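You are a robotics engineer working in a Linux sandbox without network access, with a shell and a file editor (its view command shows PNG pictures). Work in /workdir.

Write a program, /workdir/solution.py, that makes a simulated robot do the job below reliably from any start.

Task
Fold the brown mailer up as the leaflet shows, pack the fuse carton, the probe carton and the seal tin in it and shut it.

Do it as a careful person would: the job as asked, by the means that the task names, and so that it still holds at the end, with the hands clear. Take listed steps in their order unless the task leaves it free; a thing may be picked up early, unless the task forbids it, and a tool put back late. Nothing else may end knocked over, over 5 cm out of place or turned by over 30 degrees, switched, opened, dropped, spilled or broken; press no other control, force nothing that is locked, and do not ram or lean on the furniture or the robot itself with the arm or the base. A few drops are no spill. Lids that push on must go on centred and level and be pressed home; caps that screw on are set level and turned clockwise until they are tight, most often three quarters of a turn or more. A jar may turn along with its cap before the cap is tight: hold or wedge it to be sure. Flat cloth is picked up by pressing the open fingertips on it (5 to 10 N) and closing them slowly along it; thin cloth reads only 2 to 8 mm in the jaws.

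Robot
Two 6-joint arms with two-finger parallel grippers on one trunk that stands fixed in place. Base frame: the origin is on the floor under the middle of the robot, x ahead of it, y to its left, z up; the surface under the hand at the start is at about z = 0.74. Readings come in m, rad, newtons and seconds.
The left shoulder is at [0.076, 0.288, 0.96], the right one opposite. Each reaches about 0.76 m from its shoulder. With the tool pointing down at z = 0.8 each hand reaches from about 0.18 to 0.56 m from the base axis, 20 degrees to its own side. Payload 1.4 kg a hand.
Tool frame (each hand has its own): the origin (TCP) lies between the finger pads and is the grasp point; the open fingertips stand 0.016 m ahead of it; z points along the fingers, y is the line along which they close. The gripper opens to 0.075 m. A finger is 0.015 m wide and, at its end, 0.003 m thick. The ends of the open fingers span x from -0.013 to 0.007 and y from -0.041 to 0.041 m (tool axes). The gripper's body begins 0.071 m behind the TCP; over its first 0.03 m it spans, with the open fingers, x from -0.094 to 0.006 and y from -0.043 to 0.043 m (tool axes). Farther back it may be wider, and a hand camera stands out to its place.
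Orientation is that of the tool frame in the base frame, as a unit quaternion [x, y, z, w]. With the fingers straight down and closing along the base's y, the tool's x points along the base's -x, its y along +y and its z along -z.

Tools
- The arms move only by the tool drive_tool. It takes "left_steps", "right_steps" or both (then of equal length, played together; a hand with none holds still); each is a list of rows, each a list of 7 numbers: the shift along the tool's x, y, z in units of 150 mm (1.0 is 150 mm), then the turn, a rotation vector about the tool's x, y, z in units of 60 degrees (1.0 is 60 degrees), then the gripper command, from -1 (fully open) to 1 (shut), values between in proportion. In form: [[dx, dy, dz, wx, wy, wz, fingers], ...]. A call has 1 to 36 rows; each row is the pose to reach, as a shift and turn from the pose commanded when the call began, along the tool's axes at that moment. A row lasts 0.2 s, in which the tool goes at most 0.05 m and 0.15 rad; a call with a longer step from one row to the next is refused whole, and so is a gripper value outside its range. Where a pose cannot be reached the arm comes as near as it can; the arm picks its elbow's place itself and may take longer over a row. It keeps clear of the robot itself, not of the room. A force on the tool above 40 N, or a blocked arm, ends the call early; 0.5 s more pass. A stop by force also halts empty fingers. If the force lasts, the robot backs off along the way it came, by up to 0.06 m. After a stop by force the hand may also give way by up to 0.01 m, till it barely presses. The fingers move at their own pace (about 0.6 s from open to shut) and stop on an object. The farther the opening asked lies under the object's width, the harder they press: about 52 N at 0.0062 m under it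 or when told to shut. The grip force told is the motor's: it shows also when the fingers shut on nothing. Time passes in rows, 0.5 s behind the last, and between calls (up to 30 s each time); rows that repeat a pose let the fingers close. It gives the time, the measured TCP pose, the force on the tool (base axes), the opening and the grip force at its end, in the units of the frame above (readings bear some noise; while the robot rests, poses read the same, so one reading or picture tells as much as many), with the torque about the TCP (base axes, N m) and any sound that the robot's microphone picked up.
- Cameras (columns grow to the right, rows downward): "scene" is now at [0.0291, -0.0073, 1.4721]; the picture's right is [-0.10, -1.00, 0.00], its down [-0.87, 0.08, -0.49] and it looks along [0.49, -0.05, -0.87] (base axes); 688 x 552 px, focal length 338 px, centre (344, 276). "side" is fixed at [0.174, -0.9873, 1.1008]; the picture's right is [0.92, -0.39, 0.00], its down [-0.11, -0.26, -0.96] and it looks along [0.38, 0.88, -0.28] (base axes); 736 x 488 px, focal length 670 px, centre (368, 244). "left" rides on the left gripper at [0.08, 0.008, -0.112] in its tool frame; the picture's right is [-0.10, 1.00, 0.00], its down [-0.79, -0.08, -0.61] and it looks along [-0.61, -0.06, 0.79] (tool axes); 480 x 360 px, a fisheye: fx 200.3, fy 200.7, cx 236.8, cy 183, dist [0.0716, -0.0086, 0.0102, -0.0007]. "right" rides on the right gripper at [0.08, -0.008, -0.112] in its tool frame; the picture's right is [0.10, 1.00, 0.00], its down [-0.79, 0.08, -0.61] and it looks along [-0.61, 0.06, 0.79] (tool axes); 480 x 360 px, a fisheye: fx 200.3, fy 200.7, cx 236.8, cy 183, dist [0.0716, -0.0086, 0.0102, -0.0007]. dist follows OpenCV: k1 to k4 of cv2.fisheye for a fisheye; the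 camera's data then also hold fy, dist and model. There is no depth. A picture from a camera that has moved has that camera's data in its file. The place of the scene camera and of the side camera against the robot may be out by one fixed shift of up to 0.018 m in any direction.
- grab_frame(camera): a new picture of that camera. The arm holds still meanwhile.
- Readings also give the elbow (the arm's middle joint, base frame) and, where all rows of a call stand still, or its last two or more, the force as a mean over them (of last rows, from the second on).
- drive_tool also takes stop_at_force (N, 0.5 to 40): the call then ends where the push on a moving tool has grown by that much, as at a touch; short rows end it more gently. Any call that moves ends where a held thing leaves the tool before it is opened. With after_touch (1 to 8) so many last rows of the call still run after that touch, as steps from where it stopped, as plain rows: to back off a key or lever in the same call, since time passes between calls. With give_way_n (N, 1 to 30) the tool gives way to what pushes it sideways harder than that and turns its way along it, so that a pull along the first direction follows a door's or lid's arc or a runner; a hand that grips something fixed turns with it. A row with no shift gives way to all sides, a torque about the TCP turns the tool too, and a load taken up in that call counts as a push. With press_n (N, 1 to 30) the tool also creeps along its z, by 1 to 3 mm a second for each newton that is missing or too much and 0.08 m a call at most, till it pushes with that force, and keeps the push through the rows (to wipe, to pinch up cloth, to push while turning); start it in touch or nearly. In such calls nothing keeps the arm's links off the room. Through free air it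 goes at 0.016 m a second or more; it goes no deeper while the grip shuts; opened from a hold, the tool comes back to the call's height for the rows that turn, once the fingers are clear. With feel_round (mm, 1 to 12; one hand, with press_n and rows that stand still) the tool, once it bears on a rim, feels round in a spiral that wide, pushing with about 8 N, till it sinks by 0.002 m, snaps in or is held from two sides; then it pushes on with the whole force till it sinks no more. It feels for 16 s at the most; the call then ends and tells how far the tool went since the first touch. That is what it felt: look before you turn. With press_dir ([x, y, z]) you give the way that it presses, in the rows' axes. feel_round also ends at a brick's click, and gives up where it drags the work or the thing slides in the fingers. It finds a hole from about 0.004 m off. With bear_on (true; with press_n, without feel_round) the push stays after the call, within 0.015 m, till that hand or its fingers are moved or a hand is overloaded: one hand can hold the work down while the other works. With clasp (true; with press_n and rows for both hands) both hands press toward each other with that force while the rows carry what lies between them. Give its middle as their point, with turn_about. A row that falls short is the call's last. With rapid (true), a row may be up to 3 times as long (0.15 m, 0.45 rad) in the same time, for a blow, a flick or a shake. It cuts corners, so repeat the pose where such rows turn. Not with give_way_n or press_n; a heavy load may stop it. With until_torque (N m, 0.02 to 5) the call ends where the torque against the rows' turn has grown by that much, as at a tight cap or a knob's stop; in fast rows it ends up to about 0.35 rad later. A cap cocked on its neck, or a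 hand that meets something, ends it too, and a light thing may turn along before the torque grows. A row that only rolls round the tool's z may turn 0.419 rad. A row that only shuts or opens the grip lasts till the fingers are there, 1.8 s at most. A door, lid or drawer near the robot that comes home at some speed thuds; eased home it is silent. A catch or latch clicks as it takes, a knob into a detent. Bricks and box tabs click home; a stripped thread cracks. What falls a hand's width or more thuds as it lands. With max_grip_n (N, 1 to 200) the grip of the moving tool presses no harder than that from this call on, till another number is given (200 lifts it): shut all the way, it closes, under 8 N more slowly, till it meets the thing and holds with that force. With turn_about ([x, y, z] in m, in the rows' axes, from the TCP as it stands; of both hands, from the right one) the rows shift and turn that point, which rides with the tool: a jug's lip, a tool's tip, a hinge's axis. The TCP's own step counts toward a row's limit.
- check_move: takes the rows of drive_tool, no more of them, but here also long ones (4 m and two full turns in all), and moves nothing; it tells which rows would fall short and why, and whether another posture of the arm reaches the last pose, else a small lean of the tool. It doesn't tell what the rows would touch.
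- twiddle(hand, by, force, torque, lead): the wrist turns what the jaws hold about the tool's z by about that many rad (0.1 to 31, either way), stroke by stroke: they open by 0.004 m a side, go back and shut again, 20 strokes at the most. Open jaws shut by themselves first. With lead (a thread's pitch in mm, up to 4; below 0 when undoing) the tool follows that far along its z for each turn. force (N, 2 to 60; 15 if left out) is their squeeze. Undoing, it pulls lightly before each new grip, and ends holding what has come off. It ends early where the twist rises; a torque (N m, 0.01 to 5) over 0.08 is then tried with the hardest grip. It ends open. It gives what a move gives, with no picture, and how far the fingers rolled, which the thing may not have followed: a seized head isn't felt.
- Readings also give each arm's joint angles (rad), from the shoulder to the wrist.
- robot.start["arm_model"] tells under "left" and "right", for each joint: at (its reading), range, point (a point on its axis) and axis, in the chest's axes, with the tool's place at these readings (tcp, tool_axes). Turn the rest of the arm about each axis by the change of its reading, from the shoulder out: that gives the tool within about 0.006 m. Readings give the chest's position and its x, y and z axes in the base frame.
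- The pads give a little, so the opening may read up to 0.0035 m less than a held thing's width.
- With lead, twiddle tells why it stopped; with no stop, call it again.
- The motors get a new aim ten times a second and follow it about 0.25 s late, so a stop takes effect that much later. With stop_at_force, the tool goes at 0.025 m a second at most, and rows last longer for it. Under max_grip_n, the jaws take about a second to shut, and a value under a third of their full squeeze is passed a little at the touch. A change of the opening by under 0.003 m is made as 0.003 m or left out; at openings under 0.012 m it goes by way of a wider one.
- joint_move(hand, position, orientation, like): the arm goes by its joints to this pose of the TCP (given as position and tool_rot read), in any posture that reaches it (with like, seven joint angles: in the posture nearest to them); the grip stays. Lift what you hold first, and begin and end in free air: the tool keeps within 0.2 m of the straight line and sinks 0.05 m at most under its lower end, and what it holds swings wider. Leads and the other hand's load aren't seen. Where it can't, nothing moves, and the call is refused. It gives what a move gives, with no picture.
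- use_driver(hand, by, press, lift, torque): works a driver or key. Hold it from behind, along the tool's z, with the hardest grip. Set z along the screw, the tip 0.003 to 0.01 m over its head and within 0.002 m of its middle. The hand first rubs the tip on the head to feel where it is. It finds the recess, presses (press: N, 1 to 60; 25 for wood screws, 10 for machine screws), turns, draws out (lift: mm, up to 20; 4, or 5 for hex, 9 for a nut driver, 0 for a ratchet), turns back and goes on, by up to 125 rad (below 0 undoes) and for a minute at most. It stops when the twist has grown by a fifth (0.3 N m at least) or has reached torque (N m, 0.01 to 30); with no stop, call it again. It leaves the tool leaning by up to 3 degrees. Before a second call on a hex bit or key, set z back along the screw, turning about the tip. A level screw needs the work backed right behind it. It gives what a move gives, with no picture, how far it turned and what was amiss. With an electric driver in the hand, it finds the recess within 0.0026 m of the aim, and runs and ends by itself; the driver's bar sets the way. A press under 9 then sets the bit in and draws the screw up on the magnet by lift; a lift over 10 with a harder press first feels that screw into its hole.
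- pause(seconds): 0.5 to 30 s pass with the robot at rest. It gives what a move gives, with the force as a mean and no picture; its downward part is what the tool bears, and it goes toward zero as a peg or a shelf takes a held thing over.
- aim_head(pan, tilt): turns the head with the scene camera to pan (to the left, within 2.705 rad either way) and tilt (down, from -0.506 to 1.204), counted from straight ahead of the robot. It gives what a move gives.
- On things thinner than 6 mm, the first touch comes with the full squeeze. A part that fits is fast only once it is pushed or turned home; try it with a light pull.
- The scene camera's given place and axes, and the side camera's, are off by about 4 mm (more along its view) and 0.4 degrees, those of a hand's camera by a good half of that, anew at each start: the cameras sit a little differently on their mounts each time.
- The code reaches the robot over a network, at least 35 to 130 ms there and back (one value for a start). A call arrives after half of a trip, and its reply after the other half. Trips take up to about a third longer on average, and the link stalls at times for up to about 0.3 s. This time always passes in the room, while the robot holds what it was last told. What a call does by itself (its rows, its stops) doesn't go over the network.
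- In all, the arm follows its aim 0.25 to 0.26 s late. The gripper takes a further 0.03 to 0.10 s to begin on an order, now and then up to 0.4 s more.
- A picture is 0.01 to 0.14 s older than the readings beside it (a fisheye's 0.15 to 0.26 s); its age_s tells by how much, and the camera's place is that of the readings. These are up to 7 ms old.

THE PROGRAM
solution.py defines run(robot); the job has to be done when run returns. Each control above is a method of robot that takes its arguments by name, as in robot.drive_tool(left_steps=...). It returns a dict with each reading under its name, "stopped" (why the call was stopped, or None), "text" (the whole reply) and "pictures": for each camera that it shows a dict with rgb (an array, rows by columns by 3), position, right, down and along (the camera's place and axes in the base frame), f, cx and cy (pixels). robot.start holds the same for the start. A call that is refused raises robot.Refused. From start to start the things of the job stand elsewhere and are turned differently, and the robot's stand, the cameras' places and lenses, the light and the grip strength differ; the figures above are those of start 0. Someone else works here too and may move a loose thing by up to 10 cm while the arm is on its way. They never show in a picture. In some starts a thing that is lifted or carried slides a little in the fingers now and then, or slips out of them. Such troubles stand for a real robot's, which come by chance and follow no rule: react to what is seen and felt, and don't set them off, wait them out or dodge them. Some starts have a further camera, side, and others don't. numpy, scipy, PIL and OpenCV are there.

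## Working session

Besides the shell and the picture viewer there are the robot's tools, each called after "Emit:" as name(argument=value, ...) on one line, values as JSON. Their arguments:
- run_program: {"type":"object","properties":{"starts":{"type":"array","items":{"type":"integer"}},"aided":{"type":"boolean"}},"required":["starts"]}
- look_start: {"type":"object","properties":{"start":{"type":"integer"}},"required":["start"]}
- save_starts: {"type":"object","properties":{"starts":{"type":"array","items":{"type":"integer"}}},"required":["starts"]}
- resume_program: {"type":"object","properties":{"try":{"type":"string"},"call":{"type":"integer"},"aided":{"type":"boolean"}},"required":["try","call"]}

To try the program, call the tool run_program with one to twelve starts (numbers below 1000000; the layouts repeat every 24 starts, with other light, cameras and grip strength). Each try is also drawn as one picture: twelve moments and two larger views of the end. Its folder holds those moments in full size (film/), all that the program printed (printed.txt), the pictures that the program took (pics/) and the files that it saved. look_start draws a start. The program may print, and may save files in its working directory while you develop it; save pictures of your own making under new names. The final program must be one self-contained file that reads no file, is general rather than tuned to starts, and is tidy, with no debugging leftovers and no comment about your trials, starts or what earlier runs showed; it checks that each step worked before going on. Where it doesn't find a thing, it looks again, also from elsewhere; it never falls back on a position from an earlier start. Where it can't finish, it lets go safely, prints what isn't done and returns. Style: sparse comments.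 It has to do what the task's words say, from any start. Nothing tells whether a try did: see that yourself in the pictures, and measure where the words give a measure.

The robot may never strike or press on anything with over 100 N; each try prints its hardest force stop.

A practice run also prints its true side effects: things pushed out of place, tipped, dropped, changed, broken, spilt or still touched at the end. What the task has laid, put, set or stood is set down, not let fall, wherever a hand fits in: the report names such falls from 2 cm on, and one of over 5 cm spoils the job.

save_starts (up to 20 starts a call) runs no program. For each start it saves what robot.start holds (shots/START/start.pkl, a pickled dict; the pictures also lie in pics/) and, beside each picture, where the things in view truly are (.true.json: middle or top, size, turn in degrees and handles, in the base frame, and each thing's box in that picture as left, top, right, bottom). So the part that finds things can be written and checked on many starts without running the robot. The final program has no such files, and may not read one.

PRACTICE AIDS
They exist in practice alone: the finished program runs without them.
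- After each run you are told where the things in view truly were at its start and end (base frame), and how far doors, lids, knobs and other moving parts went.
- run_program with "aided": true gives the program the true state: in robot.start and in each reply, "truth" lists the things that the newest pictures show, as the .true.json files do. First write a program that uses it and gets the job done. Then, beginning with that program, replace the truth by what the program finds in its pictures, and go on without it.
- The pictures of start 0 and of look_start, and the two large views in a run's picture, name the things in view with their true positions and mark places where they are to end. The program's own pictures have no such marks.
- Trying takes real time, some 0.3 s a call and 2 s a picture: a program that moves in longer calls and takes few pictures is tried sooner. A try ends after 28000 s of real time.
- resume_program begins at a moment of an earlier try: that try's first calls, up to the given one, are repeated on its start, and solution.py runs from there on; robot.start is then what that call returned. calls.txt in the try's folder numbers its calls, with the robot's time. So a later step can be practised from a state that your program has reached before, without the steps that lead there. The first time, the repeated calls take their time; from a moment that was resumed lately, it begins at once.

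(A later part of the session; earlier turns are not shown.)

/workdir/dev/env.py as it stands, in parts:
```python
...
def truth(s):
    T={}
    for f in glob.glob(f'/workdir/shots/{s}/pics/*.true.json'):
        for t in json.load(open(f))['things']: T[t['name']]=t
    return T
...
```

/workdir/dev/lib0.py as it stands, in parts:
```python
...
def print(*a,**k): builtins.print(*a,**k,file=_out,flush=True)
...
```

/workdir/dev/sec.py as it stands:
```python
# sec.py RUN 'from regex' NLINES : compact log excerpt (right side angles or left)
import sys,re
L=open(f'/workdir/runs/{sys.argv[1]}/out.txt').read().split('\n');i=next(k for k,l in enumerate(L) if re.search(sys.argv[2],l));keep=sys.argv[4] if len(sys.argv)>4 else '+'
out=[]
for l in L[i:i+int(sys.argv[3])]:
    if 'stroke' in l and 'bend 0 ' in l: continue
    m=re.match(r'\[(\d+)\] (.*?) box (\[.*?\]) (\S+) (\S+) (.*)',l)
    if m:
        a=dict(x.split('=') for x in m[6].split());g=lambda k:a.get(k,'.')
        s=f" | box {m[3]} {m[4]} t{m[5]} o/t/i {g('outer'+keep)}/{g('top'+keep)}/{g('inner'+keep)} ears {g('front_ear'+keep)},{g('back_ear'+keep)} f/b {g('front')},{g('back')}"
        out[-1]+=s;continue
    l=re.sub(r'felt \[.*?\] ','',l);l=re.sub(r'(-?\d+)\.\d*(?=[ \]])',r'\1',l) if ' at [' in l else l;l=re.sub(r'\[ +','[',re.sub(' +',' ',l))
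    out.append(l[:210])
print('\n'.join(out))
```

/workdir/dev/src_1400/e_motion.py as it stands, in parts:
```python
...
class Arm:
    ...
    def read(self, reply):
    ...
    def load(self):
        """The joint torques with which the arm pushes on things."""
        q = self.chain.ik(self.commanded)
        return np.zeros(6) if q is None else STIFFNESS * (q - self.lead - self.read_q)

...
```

```bash
cd /workdir; for r in 049_start0 049_start17 052_start2 052_start8; do echo "== $r"; grep -E "top\+=" runs/$r/out.txt | tail -1 | cut -c1-260;  grep -E "top-=" runs/$r/out.txt | tail -1 | cut -c1-260; python3 dev/sec.py $r 'lift the left side' 200 - | grep -E "^\[[0-9]+\] (rolled|astride|shut|pressed|seat|grip)[a-z ]* l at|click|-- roll the left" | sed -E 's/ at \[[^]]*\] off \[[^]]*\]//; s/\| box [^t]*t[0-9]*//; s/ears [0-9.,]* //' | head -9 | cut -d' ' -f2- | tr '\n' ';' | sed 's/ l push//g; s/o\/t\/i //g; s/  */ /g'; echo; done; python3 dev/sec.py 052_start11 'lift the left side' 200 - | grep -E "^\[[0-9]+\] (rolled|astride|shut|pressed|seat|grip)[a-z ]* l at|click|-- roll the left" | sed -E 's/ at \[[^]]*\] off \[[^]]*\]//; s/\| box [^t]*t[0-9]*//; s/ears [0-9.,]* //' | head -9 | cut -d' ' -f2- | tr '\n' ';' | sed 's/ l push//g; s/o\/t\/i //g; s/  */ /g'
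```

```text
== 049_start0
[677] lid pressed box [388, -3, 741] -90.0 0 lid=91 tuck=88 front=90 wing+=100 top+=88 front_ear+=90 inner+=92 outer+=90 back=91 back_ear+=90 wing-=98
[664] tuck in box [389, -3, 741] -91.0 0 tuck=115 back=90 lid=68 front=90 back_ear-=90 wing-=98 wing+=100 top-=91 inner-=88 top+=88 outer-=90
rolled [-1 0 0] w 18.7 90/88/76 f/b 88,.;astride [0 3 -4] w 26.9 89/98/64 f/b .,88;shut [1 2 -8 ] w 8.5 90/74/106 f/b .,88;pressed [-0 0 -27] w 8.5 90/74/106 f/b .,88;![482] heard: click, click;shut [-0 0 -11] w 8.5 90/92/89 f/b .,88;pressed [-1 0 -24] w 8.5 90/92/89 f/b .,88;-- roll the left side in;gripped [-1 2 -4] w 35.4 90/91/88 f/b .,.;
== 049_start17
[725] lid pressed box [397, 2, 741] -89.0 0 lid=91 tuck=88 front=90 top+=84 wing+=99 front_ear+=90 inner+=95 outer+=90 back=91 back_ear+=90 wing-=98
[712] tuck in box [398, 2, 741] -89.0 0 tuck=115 back=90 lid=69 front=90 back_ear-=90 wing-=98 wing+=99 top-=89 inner-=90 top+=84 outer-=90
rolled [-1 -0 1] w 18.9 90/88/76 f/b 89,.;astride [0 2 -2] w 27.1 89/98/64 f/b .,88;shut [0 1 -7] w 8.6 90/73/107 f/b .,87;pressed [-0 0 -27] w 8.4 90/74/107 f/b .,87;![529] heard: click, click;shut [-0 0 -11] w 8.6 90/90/91 f/b .,88;pressed [-0 -0 -25 ] w 8.6 90/90/91 f/b .,88;-- roll the left side in;gripped [-0 0 -0] w 35.2 ././. f/b .,.;
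== 052_start2
[721] lid pressed box [401, -5, 741] -91.0 0 lid=91 tuck=88 front=90 wing+=99 top+=90 front_ear+=90 inner+=90 outer+=90 back=91 back_ear+=90 wing-=101
[702] tuck in box [401, -5, 741] -91.0 0 tuck=115 back=90 lid=69 front=90 back_ear-=90 wing-=101 wing+=99 top-=90 inner-=90 top+=90 outer-=90
rolled [-1 0 0] w 18.9 90/86/79 f/b 89,.;astride [-2 -3 2] w 28.1 89/90/74 f/b .,89;shut [-1 -3 -1] w 8.7 90/74/106 f/b .,88;pressed [-2 -4 -21] w 8.7 90/75/106 f/b .,88;![502] heard: click, click;shut [-1 -2 -10] w 8.5 90/90/90 f/b .,88;pressed [-2 -3 -21] w 8.5 90/90/90 f/b .,88;-- roll the left side in;gripped [-0 1 -1] w 35.4 90/90/90 f/b 90,89;
== 052_start8
[711] lid pressed box [380, 5, 741] -89.0 0 lid=91 tuck=88 front=90 wing+=100 top+=88 front_ear+=90 inner+=91 outer+=90 back=91 back_ear+=90 wing-=96
[692] tuck in box [381, 6, 741] -89.0 0 tuck=115 back=90 lid=68 front=90 back_ear-=90 wing-=96 wing+=100 top-=90 inner-=89 top+=88 outer-=90
rolled [-1 0 0] w 19.0 90/86/79 f/b 90,.;astride [-0 2 -2] w 27.4 89/97/66 f/b .,88;shut [0 1 -6] w 8.5 90/74/106 f/b .,88;pressed [0 0 -28] w 8.5 90/74/106 f/b .,88;![510] heard: click, click;shut [0 0 -12] w 8.5 90/91/90 f/b .,88;pressed [-0 0 -25] w 8.5 90/91/90 f/b .,88;-- roll the left side in;gripped [-0 1 -2] w 35.2 90/90/89 f/b .,.;
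rolled [-1 1 -1] w 30.0 90/27/114 f/b 74,.;astride [3 12 -19] w 30.0 90/30/111 f/b 75,.;shut [3 11 -22] w 23.2 90/33/116 f/b .,.;pressed [-0 1 -0] w 12.9 90/48/121 f/b .,.;shut [-2 0 -12] w 8.4 90/56/123 f/b 82,.;pressed [-2 0 -26] w 8.4 90/58/122 f/b 82,.;shut [-2 1 -18] w 8.4 90/60/120 f/b 82,.;pressed [-1 1 -25] w 8.4 90/60/120 f/b 82,.;-- roll the left side in;
```

```bash
cd /workdir; cat dev/ed.py; cat dev/src/k_pack.py; cat dev/src/j_close.py
```

```text
def sub(f,a,b):
    p=f if '/' in f else '/workdir/dev/src/'+f;s=open(p).read();assert s.count(a)==1,(f,a,s.count(a));open(p,'w').write(s.replace(a,b))
def cut(f,a,z,b):
    p=f if '/' in f else '/workdir/dev/src/'+f;s=open(p).read();assert s.count(a)==1,(f,a,s.count(a));i=s.index(a);j=s.index(z,i) if z else len(s);open(p,'w').write(s[:i]+b+s[j:])


GRIP = 10.0


def grasp(T, width, lean, slide, skew=0.0, tilt=0.0):
    """The aim for jaws across an item at the pose T, with the fingers leaning along its x."""
    R = T[:3, :3] @ rot(EZ, skew) @ rot(EX, tilt) @ pointing(EX, lean, -EX)
    return aim_at(apply(T, (slide, 0, 2.5 + 8.5 * abs(sind(lean)) + width / 2 * abs(sind(tilt)))), R, width)


class Packer(Closer):
    """The ways of finding and moving the things that go into the mailer."""

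    def find(self, items, *names, reach=np.inf):
        """Updates items from new pictures, looking no farther than reach from where they were."""
        pics = [self.eyes.picture(name) for name in names or ["scene"]]
        frames = self.box.frames()
        walls = [apply(frames[k], [(*p, 0) for p in PANELS[k][3]]) for k in ("front", "outer+", "outer-") if self.box.angles[k] > 60]
        for pic in pics:
            pic.hide([stand_piece(self.stand)] + walls, 1)
        for item in items:
            old, item.T, item.packed = item.T, find_item(pics, item, self.limits, reach), False
            if item.T is None:
                continue
            if old is not None and abs(wrap(yaw_of(item.T) - yaw_of(old))) > 90:
                item.T = item.T @ pose(R=rot(EZ, 180))
            x, y, _ = apply(inv(self.box.T), item.corners()).T
            if walls and abs(x.mean()) < FLOOR_X and abs(y.mean()) < FLOOR_Y:
                item.T[2, 3] += 2 * HALF
                item.packed = np.abs(x).max() < 82 and -53 < y.min() and y.max() < 66
        self.note("found")
        return all(item.T is not None for item in items)

    def seek(self, item):
        """Finds an item anew, if need be with the hands' cameras from several places."""
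        if self.find([item], reach=130):
            return
        self.park()
        if self.find([item]):
            return
        for x, y in ((330, 60), (330, 380), (420, 250)):
            for arm in self.rig.arms.values():
                self.travel(arm, Aim(pose((x, arm.side * y, BENCH + 290), pointing(EX, 25, -EX)), OPEN))
                seen = self.find([item], arm.name)
                self.park(arm)
                if seen:
                    return
        raise Failed(f"the {item.name} is nowhere to be seen")

    def choose_grasp(self, arm, item, goals):
        """A grasp that has room where the item lies and along one of the goals, each a list of its poses."""
        start, item.T = item.T, None
        things = self.around(arm)
        item.T, width = start, item.size[1]
        options = list(product(range(0, 360, 20) if item.round else (0, 180), (22, 12, 32, 2, 42, -10, -22), (24, 12),
                               [0] if item.round else (0, -10, 10, -22), (0, -14, 14, -26, 26), (0, -12, 12)))

        def cost(option):
            _, lean, spare, slide, skew, tilt = option
            return 0.05 * abs(lean - 20) - 0.15 * spare + 0.1 * abs(slide) + 0.25 * abs(skew) + 0.35 * abs(tilt)

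        for need in (9, 4, 0, -5):
            ends = {}
            for heading, lean, spare, slide, skew, tilt in sorted(options, key=cost):
                turned = pose(R=rot(EZ, heading))
                opening = min(width / cosd(skew) + spare + 0.6 * abs(skew), OPEN)
                aim = grasp(start @ turned, opening, lean, slide, skew, tilt)
                if any(self.room(arm, aim.shifted(height * EZ), things) < max(need, 0) for height in (0, 35)):
                    continue
                if (lean, slide) not in ends:
                    ways = ([grasp(T, width + 7, lean, slide) for T in goal] for goal in goals)
                    ends[lean, slide] = next((way for way in ways if all(self.room(arm, end, things) >= need - 6 for end in way)), None)
                if ends[lean, slide]:
                    return aim, ends[lean, slide]
        return None

    def pick(self, arm, item, aim):
        planned = item.T
        self.travel(arm, aim.shifted(35 * EZ))
        if not self.find([item], "scene", arm.name, reach=150):
            raise Moved(f"the {item.name} is gone")
        if item.round:
            item.T[:3, :3] = planned[:3, :3]
        shift, turn = gap(planned, item.T)
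        if shift > 15 or turn > 15:
            raise Moved(f"the {item.name} has moved")
        aim = aim.but(T=item.T @ inv(planned) @ aim.T)
        arm.engaged = True
        self.arrive(arm, aim.shifted(30 * EZ), aim.shifted(20 * EZ), speed=40, still=2)
        lag = arm.spot() - arm.aim.spot()
        for depth in (-2, 1.5, 5, 8):
            self.move(arm, aim.shifted(-lag - depth * EZ), speed=30, still=2)
            held_up = (arm.spot() - arm.aim.spot() - lag)[2]
            if held_up > 2.2:
                break
        self.note("down", arm)
        self.move(arm, arm.aim.shifted((held_up + 2.5) * EZ), still=0)
        self.grip(arm, GRIP)
        self.note("gripped", arm)
        arm.cargo = balls(apply(inv(arm.T), item.balls()[:, :3]), item.size[2] / 2)
        item.T, item.packed = None, False
        self.check_hold(arm, item)
        self.move(arm, arm.aim.shifted(35 * EZ), resume=0)

    def check_hold(self, arm, item):
        if not -7 < arm.width - item.size[1] < 4:
            raise Failed(f"the {item.name} is not in the jaws")

    def shift_item(self, arm, item, goals, by_way_of=None):
        """Picks an item up and sets it down along one of the goals; tells whether a grasp was found for that."""
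        chosen = self.choose_grasp(arm, item, goals)
        if chosen is None:
            return False
        aim, way = chosen
        held = [end.but(width=0.0) for end in way]
        try:
            self.pick(arm, item, aim)
            if by_way_of is not None:
                low = held[0].shifted(by_way_of - held[0].spot())
                if self.room(arm, low, self.around(arm)) > 25:
                    self.travel(arm, low)
            self.check_hold(arm, item)
            self.travel(arm, held[0])
            self.check_hold(arm, item)
            if by_way_of is not None:
                self.confirm(arm, 7.0)
            self.move(arm, *held[1:], held[-1].shifted(-5 * EZ), speed=50, still=2, resume=0)
            self.note("set down", arm)
            eased = arm.aim.shifted((arm.spot() - arm.aim.spot()) * 0.8 * EZ)
            self.move(arm, eased, eased.but(width=way[-1].width), still=4)
            item.T = flat_pose(*way[-1].spot()[:2], 0)
            self.move(arm, way[-1].shifted(25 * EZ), way[0].shifted((way[-1].spot() - way[1].spot()) * (1, 1, 0)), max_grip_n=200)
            arm.engaged = False
        except Failed:
            self.put_back(arm, item)
            raise
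        finally:
            arm.cargo = None
        return True

    def put_back(self, arm, item):
        """Sets down whatever a hand may still hold, at a free place on the bench."""
        if arm.cargo is not None and arm.width > 8:
            hand = arm.aim.but(force=(0, 0, 0))
            above = hand.shifted(self.parking(arm, item)[0][0][:3, 3] + 5 * EZ - hand.spot())
            self.travel(arm, above)
            self.move(arm, above.shifted(-38 * EZ), speed=40, resume=0)
        self.free(arm)

    def parking(self, arm, item, zone=None):
        """Goals for an item on its own side of the bench, clear of the other things and of a zone."""
        (near, _), (right, left) = self.limits
        others = np.vstack([self.standing, card_balls(self.box)] + [o.balls() for o in self.items if o is not item and o.T is not None])
        found = []
        for x, y in product(np.arange(near + 70, near + 330, 20), arm.side * np.arange(330, 660, 20)):
            outward = yaw_of(pose(R=axes(EZ, vec(x, y, 0) - arm.chain.points[0])))
            for turn in (0, -40, 40):
                T = flat_pose(x, y, outward + turn)
                corners = item.corners(T)
                if corners[:, 1].min() < right + 25 or corners[:, 1].max() > left - 25 or apart(item.balls(T), others) < 40:
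                    continue
                if zone is None or (corners[:, :2] @ zone[:, :2].T + zone[:, 2]).max(1).min() > 10:
                    found.append((np.hypot(x - 330, abs(y) - 400) + 0.3 * abs(turn), [pose(35 * EZ) @ T, T]))
        if not found:
            raise Failed(f"there is no free place for the {item.name}")
        return [goal for _, goal in sorted(found, key=lambda pair: pair[0])[:60]]

    def draw_near(self, arm, item):
        """Drags an item under a fingertip to where the arm can grasp it: toward its foot, or away if it lies too near."""
        start, inward = item.T, (arm.chain.points[0] - item.T[:3, 3]) * (1, 1, 0)
        inward = unit(inward) * np.sign(np.linalg.norm(inward) - 300)
        item.T = None
        things = self.around(arm)
        item.T = start
        places = [apply(start, (0, 0, item.size[2])) + t * inward for t in np.linspace(8, 108, 5)]
        ways = [self.dragging(arm, places, lean, camera) for lean in (35, 45, 55, 62, 0, -20) for camera in (0, -90, 90)]
        way = max(ways, key=lambda way: min(10, *[self.room(arm, aim, things) for aim in way + [way[0].shifted(20 * EZ)]]))
        self.travel(arm, way[0].shifted(20 * EZ))
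        arm.engaged = True
        self.move(arm, way[0], way[0].but(force=-3 * EZ), *[aim.but(force=1.2 * inward - 3 * EZ) for aim in way], speed=40)
        self.free(arm)

    def hand_for(self, item):
        return self.rig.left if item.T[1, 3] > (60 if item.round else -60) else self.rig.right

    def set_aside(self, item, zone=None):
        arm = self.hand_for(item)
        self.park(self.rig.other(arm))
        if not self.shift_item(arm, item, self.parking(arm, item, zone)):
            self.draw_near(arm, item)

    def pack(self, item, lowered_at, ends_at):
        """Lowers an item into the tray where there is room and slides it up to its place.

        The tin is taken across the tray and goes in tilted, which keeps the wrist off the upright lid."""
        arm, height = self.hand_for(item), 2 * HALF
        heading, y, tilt = (180, 20, 18) if item.round else (90, 4, 0)
        self.find([other for other in self.items if other.packed], reach=130)
        for other in self.items:
            if other.packed and apart(other.balls(), item.balls(self.box.T @ flat_pose(lowered_at, y, 90, height))) < -4:
                lowered_at = ends_at = apply(inv(self.box.T), other.T[:3, 3])[0]
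                height += other.size[2]
        height += item.size[1] / 2 * sind(tilt)
        gliding = height + (2 if item.round else 6)
        way = ((lowered_at, y - 12 - 0.7 * tilt, 95), (lowered_at, y - tilt / 3, height + 26), (lowered_at, y, gliding),
               (ends_at, y, gliding), (ends_at, y, height))
        goal = [self.box.T @ pose(place, rot(EX, tilt) @ rot(EZ, heading)) for place in way]
        self.park(self.rig.other(arm))
        if not self.shift_item(arm, item, [goal], self.box.at(-arm.side * 220, -15, 40)):
            self.set_aside(item)


class Closer(Folder):
    """The ways of folding the lid's flaps and shutting it."""

    def fold_wing(self, arm, m, keys):
        """Folds a wing nearly onto the lid, so that it springs back to a right angle."""
        wing, angles = "wing" + SIDE[m], np.linspace(self.box.angles["wing" + SIDE[m]] - 10, 163, 14)
        stations = []
        for a in angles:
            box = self.box.but({wing: a, "lid": self.box.angles["lid"] + np.interp(a, (0, 25, 90, 150), (0, 10, 3, -3))})
            F, force = box.frames()[wing], self.resistance(box, wing, wing, (m * 132, 190))
            stations.append((partial(fingertip, apply(F, (m * 132, 190, 0)), toward=F[:3, 2], force=force),
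                             self.around(arm, box, touched=[wing])))
        way = self.stroke(arm, stations, keys)
        self.approach(arm, way[0], 30 * unit(unit(way[0].spot() - way[1].spot()) - way[0].T[:3, 2]))
        self.move(arm, *way[:4], speed=50)
        self.note("wing broken", arm)
        self.move(arm, *way[4:8], speed=50)
        self.note("wing square", arm)
        self.move(arm, *way[8:], way[-1].but(force=1.2 * way[-1].force), speed=50)
        self.rig.take(self.robot.pause(seconds=8.0))
        self.note("wing creased", arm)
        back = [aim.but(force=aim.force * max(a - 95, 0) / 70) for aim, a in zip(way, angles) if a > 65]
        self.move(arm, *back[::-1], speed=80)
        self.box = self.box.but({wing: 93})
        self.withdraw(arm)

    def fold_tuck(self, arm, keys):
        """Presses the tuck flap's edge toward the lid's crease, which folds the flap and leaves the lid standing."""
        x, start, stations = -arm.side * 25, self.box.angles["tuck"], []
        for a in np.linspace(start, 106, 10):
            box = self.box.but({"tuck": a})
            place = box.on("tuck", x, TUCK_END - 1)
            force = min(4.5, 2 + (a - start) / 6) * unit(box.on("lid", x, LID_Y) - place)
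            stations.append((partial(fingertip, place, toward=-EZ, force=force), self.around(arm, box, touched=["tuck"])))
        way = self.stroke(arm, stations, keys, freedom=(1, 0.2, 0.2))
        self.approach(arm, way[0], 25 * EZ)
        self.move(arm, *way[:4], speed=40)
        self.note("tuck bent", arm)
        self.move(arm, *way[4:], speed=40, still=5)
        self.note("tuck creased", arm)
        self.move(arm, *[aim.but(force=aim.force * share) for aim, share in zip(way[:4:-1], (1, 0.6, 0.3, 0, 0))], speed=50)
        self.box = self.box.but({"tuck": 60})
        self.withdraw(arm, 45 * EZ)

    def lower_lid(self, arm, keys, end, force=0.0):
        """Presses on the corner between lid and tuck flap, steeply enough that the mailer doesn't slide."""
        x, start, stations = -arm.side * 15, self.box.angles["lid"], []
        for a in np.linspace(start, end, 10):
            box = self.box.but({"lid": a})
            place = box.on("lid", x, TUCK_Y) + 9 * max(cosd(a + box.angles["tuck"]), 0) * EZ
            lean = np.interp(a, (20, 70), (15, 0))
            push = min(6, (90 + 8 * min(a - start, 20)) / (120 * sind(a + lean)))
            stations.append((partial(fingertip, place, toward=-EZ, force=push * box.dir(0, -sind(lean), -cosd(lean))),
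                             self.around(arm, box, touched=offspring("lid"))))
        way = self.stroke(arm, stations, keys, freedom=(1, 0.3, 0.3))
        self.approach(arm, way[0], 25 * EZ)
        self.move(arm, *way[:4], speed=40)
        self.note("lid going", arm)
        self.move(arm, *way[4:], way[-1].but(force=way[-1].force - force * EZ), speed=40, still=5)
        self.note("lid down", arm)
        self.box = self.box.but({"lid": 0.6 * end})
        self.move(arm, *[aim.but(force=(0, 0, 0)) for aim in way[:3:-1]], speed=50)
        self.withdraw(arm, 40 * EZ)

    def back_up(self, arm, keys):
        """Lays the fingers against the back wall, just under the lid's crease."""
        place, forward = self.box.at(-arm.side * 8, FLOOR_Y + 3, WALL - 6), self.box.dir(0, -1)
        aim, = self.stroke(arm, [(lambda R: fingertip(place, R, forward), self.around(arm, touched=["back", "lid"]))], keys)
        self.approach(arm, aim, 30 * unit(-forward - aim.T[:3, 2]))
        self.move(arm, aim, speed=30)

    def tuck_in(self, arm):
        """With the jaws astride the lid's edge, one finger pushes the tuck flap in and the other takes the lid down."""
        lid, tuck = self.box.angles["lid"], self.box.angles["tuck"]
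        course = [(lid, tuck - 12)] + [(lid + min(1, 2 * t) * (48 - lid), tuck + t * (113 - tuck)) for t in np.linspace(0, 1, 6)]
        course += [(a, 113) for a in (53, 58, 63, 68)]
        stations, backward = [], self.box.dir(0, 1)
        for a, b in course:
            box = self.box.but({"lid": a, "tuck": b})
            normal, place = box.frames()["tuck"][:3, 2], box.on("tuck", 0, TUCK_Y + 33)
            force = (0.1 * max(b - tuck, 0) + 1.0 * (b > tuck)) * normal + 0.09 * max(a - 48, 0) * box.frames()["lid"][:3, 2]
            stations.append((partial(finger, place, inward=backward, width=41.0, toward=-EZ, force=force),
                             self.around(arm, box, touched=["tuck", "lid"])))
        keys = [axes(self.box.dir(0.36 * arm.side, slope, -1), self.box.dir(-arm.side, 0)) for slope in (0.4, 0.45, 0.67)]
        way = self.stroke(arm, stations, keys, want=3, freedom=(0.5, 0.2, 0.1))
        self.approach(arm, way[0], 25 * EZ)
        backer = self.rig.other(arm)
        braces = [backer.aim.but(force=-0.7 * aim.force * (1, 1, 0)) for aim in way]
        for part, tag in ((slice(0, 4), "tuck going"), (slice(4, 7), "tuck square"), (slice(7, 9), "tuck at wall"), (slice(9, 11), "tuck in")):
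            self.rig.move({arm: way[part], backer: braces[part]}, speed=30, still=2)
            self.note(tag, arm)
        off = way[-1].but(force=(0, 0, 0))
        self.rig.move({arm: [off.but(width=60.0), off.shifted(self.box.dir(0, -10, 55)).but(width=60.0)], backer: braces[:1] * 2}, speed=40)
        self.box, arm.engaged = self.box.but({"lid": 67, "tuck": 101}), False

    def press_shut(self, arm, keys, force):
        x, stations = -arm.side * 15, []
        for a in np.linspace(self.box.angles["lid"] - 5, 90, 5):
            box = self.box.but({"lid": a, "tuck": 90 + 0.5 * (90 - a)})
            stations.append((partial(fingertip, box.on("lid", x, TUCK_Y - 18), toward=-EZ, force=-2 * EZ),
                             self.around(arm, box, touched=offspring("lid") + ["front"])))
        way = self.stroke(arm, stations, keys)
        self.approach(arm, way[0], 30 * EZ)
        self.move(arm, *way, speed=30)
        self.note("lid low", arm)
        self.move(arm, way[-1].but(force=-force * EZ), speed=30, still=10)
        self.note("lid pressed", arm)
        self.box = box
        self.withdraw(arm, 45 * EZ)
```

```bash
cd /workdir; for d in runs/055_*; do echo "=== $d $(grep '^== DONE' $d/out.txt | tail -1)"; awk '/== DONE 8/{exit} {print}' $d/out.txt | grep -A1 "^== FAILED\|^Trying\|   !\[" | grep -v "^--\|^\[" | cut -c1-250 | head -12; done
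```

```text
=== runs/055_start11 == DONE 8 the left ears real 841
=== runs/055_start12 == DONE 8 the left ears real 839
   ![102] stopped in row 8 (left hand): the arm was blocked; the commanded pose is now the measured one
     stop left tip [602.  37. 752.] aim [599.  40. 746.] cmd [536.  55. 668.] q [ 21.  57.  95. -28.  85.  82.] qc [ 22.  61.  99. -15.  86.  79.] furn 31 stand 378 fix 205 other 46 felt [-1. -0.  0.] ['step', 'leg', 'slide_toward']
   ![120] stopped in row 7 (left hand): the arm was blocked (hand on something outside); the commanded pose is now the measured one
     stop left tip [606.  35. 749.] aim [599.  39. 745.] cmd [539.  56. 677.] q [22. 59. 77.  3. 87. 80.] qc [22. 63. 80. 15. 88. 77.] furn 52 stand 359 fix 259 other 81 felt [-1.  0.  1.] ['step', 'leg', 'slide_toward']
=== runs/055_start13 == DONE 0 finding the things real 98
Trying to set the seal tin aside: the seal tin is not in the jaws.
   ![57] right hand out of reach, approached as far as the arm can: row 16 (row 16: the arm would meet the robot's body; short by 0.003 m and 0.017 rad)
     stop right tip [ 201. -214.  789.] aim [ 203. -212.  787.] cmd [ 195. -212.  786.] q [ 37.  27. 125.  53.  88. -26.] qc [ 38.  28. 125.  53.  88. -27.] furn 8 stand 274 fix 23 other 394 felt [ 0.  0. -1.] ['shift_item', 'pick', 'travel']
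   ![63] right hand out of reach, approached as far as the arm can: row 1 (row 1: the arm would meet the robot's body; short by 0.006 m and 0.017 rad)
     stop right tip [ 201. -213.  786.] aim [ 201. -209.  783.] cmd [ 194. -208.  782.] q [ 38.  28. 125.  53.  89. -26.] qc [ 38.  29. 125.  52.  88. -26.] furn 8 stand 274 fix 21 other 388 felt [-0. -1. -0.] ['shift_item', 'pick', 'arrive']
Trying to set the seal tin aside: the right hand is off its place.
   ![70] right hand out of reach, approached as far as the arm can: row 15 (row 15: the arm would meet the robot's body; short by 0.003 m and 0.017 rad)
     stop right tip [ 206. -215.  790.] aim [ 206. -213.  790.] cmd [ 198. -213.  789.] q [ 36.  27. 124.  54.  88. -26.] qc [ 37.  28. 125.  53.  88. -27.] furn 10 stand 269 fix 25 other 401 felt [-0. -1.  2.] ['shift_item', 'pick', 'travel']
   ![72] right hand out of reach, approached as far as the arm can: row 2 (row 2: the arm would meet the robot's body; short by 0.004 m and 0.035 rad)
     stop right tip [ 206. -215.  790.] aim [ 205. -212.  789.] cmd [ 198. -213.  789.] q [ 36.  27. 124.  54.  88. -26.] qc [ 37.  27. 125.  53.  89. -26.] furn 10 stand 269 fix 25 other 401 felt [ 1. -1. -0.] ['shift_item', 'pick', 'travel']
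   ![74] right hand out of reach, approached as far as the arm can: row 2 (row 2: the arm would meet the robot's body; short by 0.005 m and 0.035 rad)
     stop right tip [ 206. -215.  790.] aim [ 205. -212.  789.] cmd [ 198. -213.  789.] q [ 36.  27. 124.  54.  88. -26.] qc [ 37.  27. 125.  53.  89. -26.] furn 10 stand 269 fix 25 other 401 felt [0. 1. 0.] ['shift_item', 'pick', 'travel']
=== runs/055_start15 == DONE 8 the left ears real 885
=== runs/055_start16 == DONE 8 the left ears real 847
=== runs/055_start18 == DONE 8 the left ears real 821
=== runs/055_start19 == DONE 8 the left ears real 867
=== runs/055_start20 == DONE 8 the left ears real 782
   ![83] stopped in row 8 (left hand): the arm was blocked (hand on something outside); the commanded pose is now the measured one
     stop left tip [602.  33. 746.] aim [596.  32. 745.] cmd [525.  63. 674.] q [ 31.  59.  79.   4.  93. -74.] qc [ 31.  62.  82.  16.  90. -72.] furn 50 stand 285 fix 147 other 214 felt [-1. -0.  1.] ['step', 'leg', 'slide_toward']
   ![101] stopped in row 7 (left hand): the arm was blocked (hand on something outside); the commanded pose is now the measured one
     stop left tip [606.   2. 747.] aim [599.   4. 745.] cmd [531.  25. 678.] q [24. 62. 72.  8. 86. 82.] qc [25. 66. 75. 20. 86. 80.] furn 50 stand 296 fix 166 other 213 felt [-1.  0.  1.] ['step', 'leg', 'slide_toward']
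=== runs/055_start23 == DONE 8 the left ears real 922
Trying to move the mailer: a place is out of the right arm's reach.
=== runs/055_start4 == DONE 8 the left ears real 884
   ![74] stopped in row 7 (right hand): the held thing left the tool; the commanded pose is now the measured one
Trying to set the seal tin aside: the seal tin is not in the jaws.
   ![291] left hand out of reach, approached as far as the arm can: row 1 (row 1: the arm would meet the other arm; short by 0.004 m and 0.017 rad)
     stop left tip [458.   0. 742.] aim [460.  -0. 746.] cmd [382.  30. 679.] q [ 41.  47.  94.  15.  85. -61.] qc [ 41.  53.  97.  22.  82. -59.] furn 61 stand 270 fix 270 other 28 felt [ 1. -1. 16.] ['fold_along', 'brace', 'bear']
=== runs/055_start7 == DONE 8 the left ears real 957
   ![121] stopped in row 15 (right hand): the force on the tool passed its limit at 40 N (the readings are from after the stop); the commanded pose is now the measured one
     stop left tip [384. 355. 746.] aim [354. 355. 744.] cmd [288. 345. 718.] q [ -1.  22. 142.  -6.  93. -69.] qc [ -1.  21. 150.   1.  91. -66.] furn 66 stand 408 fix 69 other 290 felt [-3.  0.  2.] ['step', 'leg', 'slide_toward']
=== runs/055_start9 == DONE 8 the left ears real 1004
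```

```bash
cd /workdir; cat dev/src/c_body.py; sed -n '1,60p' runs/055_start13/out.txt | grep -v "^\[.*fit " | cut -c1-260 | head -24
```

```text
def block(xs, ys, zs):
    return np.array([(x, y, z) for x in xs for y in ys for z in zs], float)


def rod(a, b, radius):
    along = unit(b - a)
    u = unit(cross(along, EX if abs(along[0]) < 0.8 else EY))
    ring = [radius * (cosd(t) * u + sind(t) * cross(along, u)) for t in range(0, 360, 45)]
    return np.array([end + r for end in (a, b) for r in ring])


def faces(piece):
    return np.unique(np.round(ConvexHull(piece).equations, 4), axis=0)


def edge_points(piece, count):
    i, j = np.triu_indices(len(piece), 1)
    return np.vstack([piece] + [piece[i] + t * (piece[j] - piece[i]) for t in np.linspace(0, 1, count + 2)[1:-1]])


# Convex pieces of a gripper in its tool frame; the finger is the +y one, shut.
FINGER = np.vstack([block((-11, 6), (0, 3), [16]), block((-94, 6), (2, 23), [-58]), block((-94, 6), (2, 23), [-72])])
PALM = [block((-94, 6), (-43, 43), (-72, -100)), block((66, 105), (-22, 22), (-105, -142))]
FINGER_FACES, PALM_FACES = faces(FINGER), [faces(piece) for piece in PALM]
PLATE = block((-300, 140), (-420, 420), (800, 890))


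def hand_pieces(width):
    finger = FINGER + (0, width / 2, 0)
    return [finger, finger * (1, -1, 1)] + PALM


def limbs(T, points, dirs):
    """The rest of an arm as capsules: two ends and a radius each."""
    _, shoulder, elbow, wrist, side_motor, roll = points
    up = cross(dirs[2], unit(wrist - elbow))
    up *= np.sign(up @ (elbow - shoulder))
    inward = dirs[4] * np.sign(dirs[4] @ (roll - side_motor))
    return [
        (*apply(T, [(-15, 0, -140), (80, 0, -125)]), 11),
        (*apply(T, [(-44, 0, -115), (-44, 0, -175)]), 36),
        (side_motor + 25 * inward, side_motor - 25 * inward, 40),
        (wrist - 20 * dirs[3], wrist + 20 * dirs[3], 42),
        (wrist, side_motor, 36),
        (elbow + 55 * up, wrist, 38),
        (elbow + 55 * up, elbow, 54),
        (shoulder, elbow, 42),
    ]


def from_segment(P, a, b):
    t = np.clip((P - a) @ (b - a) / ((b - a) @ (b - a)), 0, 1)
    return np.sqrt(np.sum((P - a - t[:, None] * (b - a)) ** 2, axis=1))


def balls(points, radius):
    return np.column_stack([points, np.full(len(points), radius)])


def apart(first, second):
    return (cdist(first[:, :3], second[:, :3]) - first[:, 3:] - second[:, 3]).min()


class Shape:
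    """The room that an arm takes up in one posture."""

    def __init__(self, chain, q, width):
        self.T, points, dirs = chain.links(q)
        self.width, self.limbs = width, limbs(self.T, points, dirs)

    def pieces(self):
        hand = [apply(self.T, piece) for piece in hand_pieces(self.width)]
        return hand + [rod(a - 0.6 * r * unit(b - a), b + 0.6 * r * unit(b - a), r) for a, b, r in self.limbs]

    def balls(self, hand_count=3):
        hand = np.vstack([edge_points(piece, hand_count) for piece in hand_pieces(self.width)])
        hand = hand[np.unique(np.round(hand / 10), axis=0, return_index=True)[1]]
        rest = [balls(np.linspace(a, b, 2 + int(np.linalg.norm(b - a) / 20)), r) for a, b, r in self.limbs]
        return np.vstack([balls(apply(self.T, hand), 0)] + rest)

    def from_balls(self, things):
        if not len(things):
            return np.inf
        P, radius = things[:, :3], things[:, 3]
        least = min((from_segment(P, a, b) - radius).min() - r for a, b, r in self.limbs)
        local = (P - self.T[:3, 3]) @ self.T[:3, :3]
        near = np.sum((local - (0, 0, -65)) ** 2, axis=1) < (190 + radius) ** 2
        if near.any():
            local, radius = local[near], radius[near]
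            tests = [(local, planes) for planes in PALM_FACES]
            tests += [(local * (1, s, 1) - (0, self.width / 2, 0), FINGER_FACES) for s in (1, -1)]
            least = min([least] + [((Q @ planes[:, :3].T + planes[:, 3]).max(1) - radius).min() for Q, planes in tests])
        return least

    def from_furniture(self, tips=True):
        """Distance from the bench top and from the plate that the arms stand on."""
        hand = np.vstack(hand_pieces(self.width))
        hand = apply(self.T, hand if tips else hand[hand[:, 2] < 0])
        ends = np.array([(*p, r) for a, b, r in self.limbs[:-2] for p in (a, b)])
        things = np.vstack([balls(hand, 0), ends])
        outside = np.maximum(things[:, :3] - PLATE.max(0), PLATE.min(0) - things[:, :3])
        plate = np.linalg.norm(np.maximum(outside, 0), axis=1) - 30
        return (np.minimum(plate, things[:, 2] - BENCH) - things[:, 3]).min()


def make_skins(step):
    skins = {}
    for name, (_, _, _, outline) in PANELS.items():
        outline = np.array(outline, np.float32)
        (x0, y0), (x1, y1) = outline.min(0), outline.max(0)
        grid = [(x, y) for x in np.arange(x0, x1, step) for y in np.arange(y0, y1, step)]
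        inside = [p for p in grid if cv2.pointPolygonTest(outline, tuple(map(float, p)), True) > step / 2]
        flat = np.vstack([resample(outline, step / 2)] + inside)
        skins[name] = np.column_stack([flat, np.full(len(flat), HALF)])
    return skins


SKINS = make_skins(12.0)
PRESS_SPOTS = [(name, vec(x, y, 2 * HALF)) for name, (_, _, _, outline) in PANELS.items()
               for x in range(-210, 211, 35) for y in range(-105, 300, 35)
               if cv2.pointPolygonTest(np.array(outline, np.float32), (x, y), True) > 18]


def card_balls(box, touched=(), lying=True):
    """The mailer as balls; panels that the hand may touch count as farther off than they are."""
    parts = [balls(apply(F, SKINS[name]), -14.0 if name in touched else HALF) for name, F in box.frames().items()]
    things = np.vstack(parts)
    return things if lying else things[things[:, 2] > BENCH + 6]
[39] found prob [375.6 468.6] 24 ([362, 468, 750] 24.0 0) | fuse None ([412, 351, 748] -171.0 0) | seal None ([219, -217, 748] 145.0 0)
[40] found prob [375.6 468.6] 24 ([362, 468, 750] 24.0 0) | fuse [419.  344.8] 11 ([412, 351, 748] -171.0 0) | seal None ([219, -217, 748] 145.0 0)
[41] found prob [375.6 468.6] 24 ([362, 468, 750] 24.0 0) | fuse [419.  344.8] 11 ([412, 351, 748] -171.0 0) | seal [ 220.9 -220.3] 0 ([219, -217, 748] 145.0 0)
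== checkpoint 1 call 41 t=86
== DONE 0 finding the things real 98
stand [605. -95.] -86.0 limits [ 185.  745. -562.  690.] doubt [np.float64(2.8), np.float64(2.9)]
[44] found prob [375.6 468.6] 24 ([362, 468, 750] 24.0 0) | fuse [419.  344.8] 11 ([412, 351, 748] -171.0 0) | seal [ 223.2 -222.6] 0 ([219, -217, 748] 145.0 0)
[48] down r at [ 26.1 418.5  15.1] off [2.9 2.2 5.2] push [ 1.6 -1.3 -4.9] felt [-0.2 -1.4 -7.5] w 74.9
[49] down box [486, 99, 741] 144.0 0 
[51] gripped r at [ 27.5 415.7  22.5] off [ 4.4 -0.7  6. ] push [ 0.8 -0.4 -4.5] felt [ 0.3 -0.  -0.9] w 0.0
[52] gripped box [486, 99, 741] 144.0 0 
Trying to set the seal tin aside: the seal tin is not in the jaws.
[55] -- set the seal tin aside
[56] found prob [375.6 468.6] 24 ([362, 468, 750] 24.0 0) | fuse [419.  344.8] 11 ([412, 351, 748] -171.0 0) | seal [ 203.5 -211.6] 0 ([196, -209, 748] 174.0 0)
   ![57] right hand out of reach, approached as far as the arm can: row 16 (row 16: the arm would meet the robot's body; short by 0.003 m and 0.017 rad)
     stop right tip [ 201. -214.  789.] aim [ 203. -212.  787.] cmd [ 195. -212.  786.] q [ 37.  27. 125.  53.  88. -26.] qc [ 38.  28. 125.  53.  88. -27.] furn 8 stand 274 fix 23 other 394 felt [ 0.  0. -1.] ['shift_item', 'pick', 'travel']
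[62] found prob [375.6 468.6] 24 ([362, 468, 750] 24.0 0) | fuse [419.  344.8] 11 ([412, 351, 748] -171.0 0) | seal [ 200.8 -208.7] 0 ([196, -209, 748] 174.0 0)
   ![63] right hand out of reach, approached as far as the arm can: row 1 (row 1: the arm would meet the robot's body; short by 0.006 m and 0.017 rad)
     stop right tip [ 201. -213.  786.] aim [ 201. -209.  783.] cmd [ 194. -208.  782.] q [ 38.  28. 125.  53.  89. -26.] qc [ 38.  29. 125.  52.  88. -26.] furn 8 stand 274 fix 21 other 388 felt [-0. -1. -0.] ['shift_item', 'pick', 'arrive']
Trying to set the seal tin aside: the right hand is off its place.
[68] -- set the seal tin aside
[69] found prob [375.6 468.6] 24 ([362, 468, 750] 24.0 0) | fuse [419.  344.8] 11 ([412, 351, 748] -171.0 0) | seal [ 203.3 -211.6] 0 ([196, -209, 748] 174.0 0)
   ![70] right hand out of reach, approached as far as the arm can: row 15 (row 15: the arm would meet the robot's body; short by 0.003 m and 0.017 rad)
     stop right tip [ 206. -215.  790.] aim [ 206. -213.  790.] cmd [ 198. -213.  789.] q [ 36.  27. 124.  54.  88. -26.] qc [ 37.  28. 125.  53.  88. -27.] furn 10 stand 269 fix 25 other 401 felt [-0. -1.  2.] ['shift_item', 'pick', 'travel']
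```

```bash
cd /workdir; cat dev/mm.py | head -20; ls runs/055_start13/pics | grep png | tr '\n' ' '; sed -n '44,53p' runs/055_start13/calls.txt
```

```text
# mm.py cols width RUN/NAME[:crop] ...  (RUN like 048_start23, NAME a prefix in pics/ or the run folder)
import sys,glob,cv2,numpy as np,os
cols,w=int(sys.argv[1]),int(sys.argv[2]);ims=[];out='/workdir/pics/m.png'
if os.path.exists(out): os.remove(out)
for a in sys.argv[3:]:
    a,_,c=a.partition(':');r,n=a.split('/',1)
    fs=sorted(glob.glob(f'/workdir/runs/{r}/pics/{n}*.png'))or sorted(glob.glob(f'/workdir/runs/{r}/{n}*.[pj][np]g'))
    if not fs: print('missing',a)
    for f in fs:
        im=cv2.imread(f)
        if c: x0,y0,x1,y1=map(int,c.split(','));im=im[y0:y1,x0:x1]
        im=cv2.resize((255*(im/255)**.8).astype('u1'),(w,int(w*im.shape[0]/im.shape[1])),interpolation=cv2.INTER_CUBIC if im.shape[1]<w else cv2.INTER_AREA)
        cv2.putText(im,f.split('start')[-1].replace('/pics','')[:-4],(3,14),0,.5,(0,0,255),1);ims.append(im)
h=max(i.shape[0] for i in ims);W=np.zeros((h*-(-len(ims)//cols),cols*w,3),'u1')
for i,im in enumerate(ims): W[i//cols*h:i//cols*h+im.shape[0],i%cols*w:i%cols*w+w]=im
cv2.imwrite(out,W);print(len(ims),W.shape)
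000_left.png 000_right.png 000_scene.png 000_side.png 005_scene.png 006_scene.png 010_scene.png 011_left.png 012_right.png 017_scene.png 018_left.png 019_right.png 023_scene.png 024_left.png 025_right.png 029_scene.png 030_left.png 031_right.png 036_scene.png 037_left.png 038_right.png 043_scene.png 044_left.png 045_right.png 050_scene.png 051_scene.png 052_scene.png 053_scene.png 056_scene.png 057_right.png 063_right.png 067_right.png 072_scene.png 078_scene.png 079_right.png 087_scene.png 098_scene.png 106_scene.png 107_right.png 115_scene.png 125_scene.png 126_side.png 44 92.8 s grab_frame
45 94.2 s drive_tool
46 96.0 s drive_tool
47 97.1 s drive_tool
48 98.3 s drive_tool
49 98.4 s grab_frame
50 99.1 s drive_tool
51 105.8 s drive_tool
52 105.9 s grab_frame
53 107.2 s drive_tool
```

```bash
cd /workdir; python3 dev/mm.py 3 480 055_start13/057_right 055_start13/063_right 055_start13/067_right
```

```text
3 (360, 1440, 3)
```

View /workdir/pics/m.png

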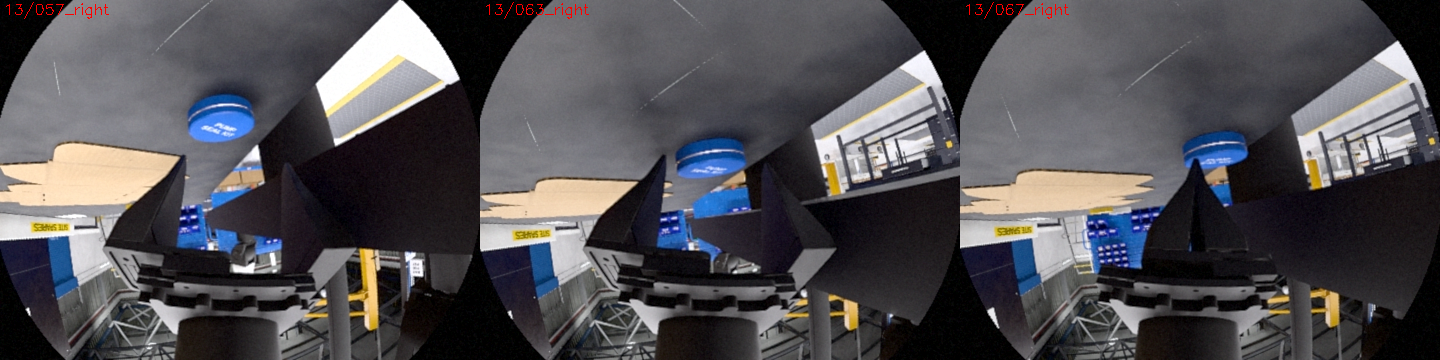

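```bash
cd /workdir/dev; cat env.py | head -30; python3 - <<'E'
exec(open('/workdir/dev/env.py').read())
S=json.load(open('/workdir/dev/stands.json'))
for n in range(24):
    T=truth(n);print(n,'near',S[str(n)][3],' '.join(f"{k[:4]} {[round(1000*v) for v in T[k]['centre'][:2]]}" for k in('probe carton','fuse carton','seal tin') if k in T))
E
```

```text
import sys,glob,pickle,json,os,time
for _f in sorted(glob.glob('/workdir/dev/src/*.py')): exec(compile(open(_f).read(),_f,'exec'))
np.set_printoptions(precision=1,suppress=True,linewidth=200)
def start(s): return pickle.load(open(f'/workdir/shots/{s}/start.pkl','rb'))
def truth(s):
    T={}
    for f in glob.glob(f'/workdir/shots/{s}/pics/*.true.json'):
        for t in json.load(open(f))['things']: T[t['name']]=t
    return T
SHORT={'front wall':'front','back wall':'back','lid':'lid','tuck flap':'tuck'}
for _s,_t in(('right','+'),('left','-')):
    for _a,_b in(('front ear','front_ear'),('back ear','back_ear'),('lid wing','wing'),('outer wall','outer'),('wall top','top'),('inner wall','inner')): SHORT[_s+' '+_a]=_b+_t
def true_box(things):
    if isinstance(things,list): things={t['name']:t for t in things}
    b=things['brown mailer'];parts={SHORT[n[13:]]:t for n,t in things.items() if n[13:] in SHORT}
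    M=Mailer(np.eye(4),{k:t['now'] for k,t in parts.items()});F=M.frames()
    A=[vec(0,0,1.5)];B=[np.array(b['centre'])*1000]
    for k,t in parts.items():
        if all(a in parts for a in lineage(k)[:-1]) or not any(abs(t['now'])>1 for t in parts.values()):
            pt=crease_line(k)[0].copy()
            if 'ear' in k: pt[1]=96.2*(1 if 'back' in k else -1)
            if 'wing' in k: pt[1]=187.9
            A.append(apply(F[k],pt));B.append(np.array(t['pivot'])*1000)
    A=np.array(A)[:,:2];B=np.array(B)[:,:2];a,c=A-A.mean(0),B-B.mean(0)
    yaw=np.degrees(np.arctan2(np.sum(a[:,0]*c[:,1]-a[:,1]*c[:,0]),np.sum(a*c))) if len(A)>3 else b['yaw']
    t=B.mean(0)-rot(EZ,yaw)[:2,:2]@A.mean(0);M.T=flat_pose(*t,yaw);M.known=set(parts);M.tilt=b['tilt'];return M
def overlay(pic,box,k=2,full=False):
    im=cv2.resize((255*(pic.rgb/255)**.75).astype('u1'),None,fx=k,fy=k,interpolation=cv2.INTER_CUBIC)
    cs,_=cv2.findContours(cv2.resize(pic.hidden,None,fx=k,fy=k,interpolation=0),cv2.RETR_LIST,cv2.CHAIN_APPROX_SIMPLE);cv2.drawContours(im,cs,-1,(0,160,255),1)
    if box is None: return im
0 near 188.0 prob [500, 203] fuse [487, 327] seal [513, -433]
1 near 200.0 prob [301, 219] fuse [393, 317] seal [355, -422]
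2 near 192.0 prob [638, 242] fuse [290, 382] seal [507, -222]
3 near 246.0 prob [626, 303] fuse [451, 272] seal [497, -430]
4 near 200.0 prob [265, 300] fuse [368, 311] seal [284, -147]
5 near 214.0 prob [556, 205] fuse [407, 237] seal [392, -410]
6 near 194.0 prob [489, 390] fuse [464, 174] seal [359, -390]
7 near 185.0 prob [420, 349] fuse [343, 433] seal [328, -216]
8 near 185.0 prob [457, 304] fuse [285, 321] seal [260, -413]
9 near 192.0 prob [246, 407] fuse [446, 515] seal [457, -159]
10 near 185.0 prob [585, 377] fuse [289, 376] seal [393, -280]
11 near 206.0 prob [395, 305] fuse [554, 248] seal [338, -312]
12 near 236.0 prob [373, 347] fuse [332, 157] seal [367, -457]
13 near 185.0 prob [362, 468] fuse [412, 351] seal [219, -217]
14 near 232.0 prob [366, 347] fuse [505, 334] seal [377, -382]
15 near 185.0 prob [251, 372] fuse [236, 221] seal [330, -198]
16 near 200.0 prob [295, 364] fuse [421, 519] seal [283, -132]
17 near 238.0 prob [538, 551] fuse [317, 481] seal [442, -254]
18 near 190.0 prob [345, 532] fuse [268, 389] seal [313, -204]
19 near 185.0 prob [348, 258] fuse [453, 321] seal [326, -331]
20 near 292.0 prob [655, 267] fuse [356, 361] seal [575, -431]
21 near 246 prob [447, 333] fuse [378, 264] seal [378, -396]
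22 near 242 prob [317, 448] fuse [459, 489] seal [406, -345]
23 near 185.0 prob [260, 316] fuse [232, 382] seal [248, -416]
```

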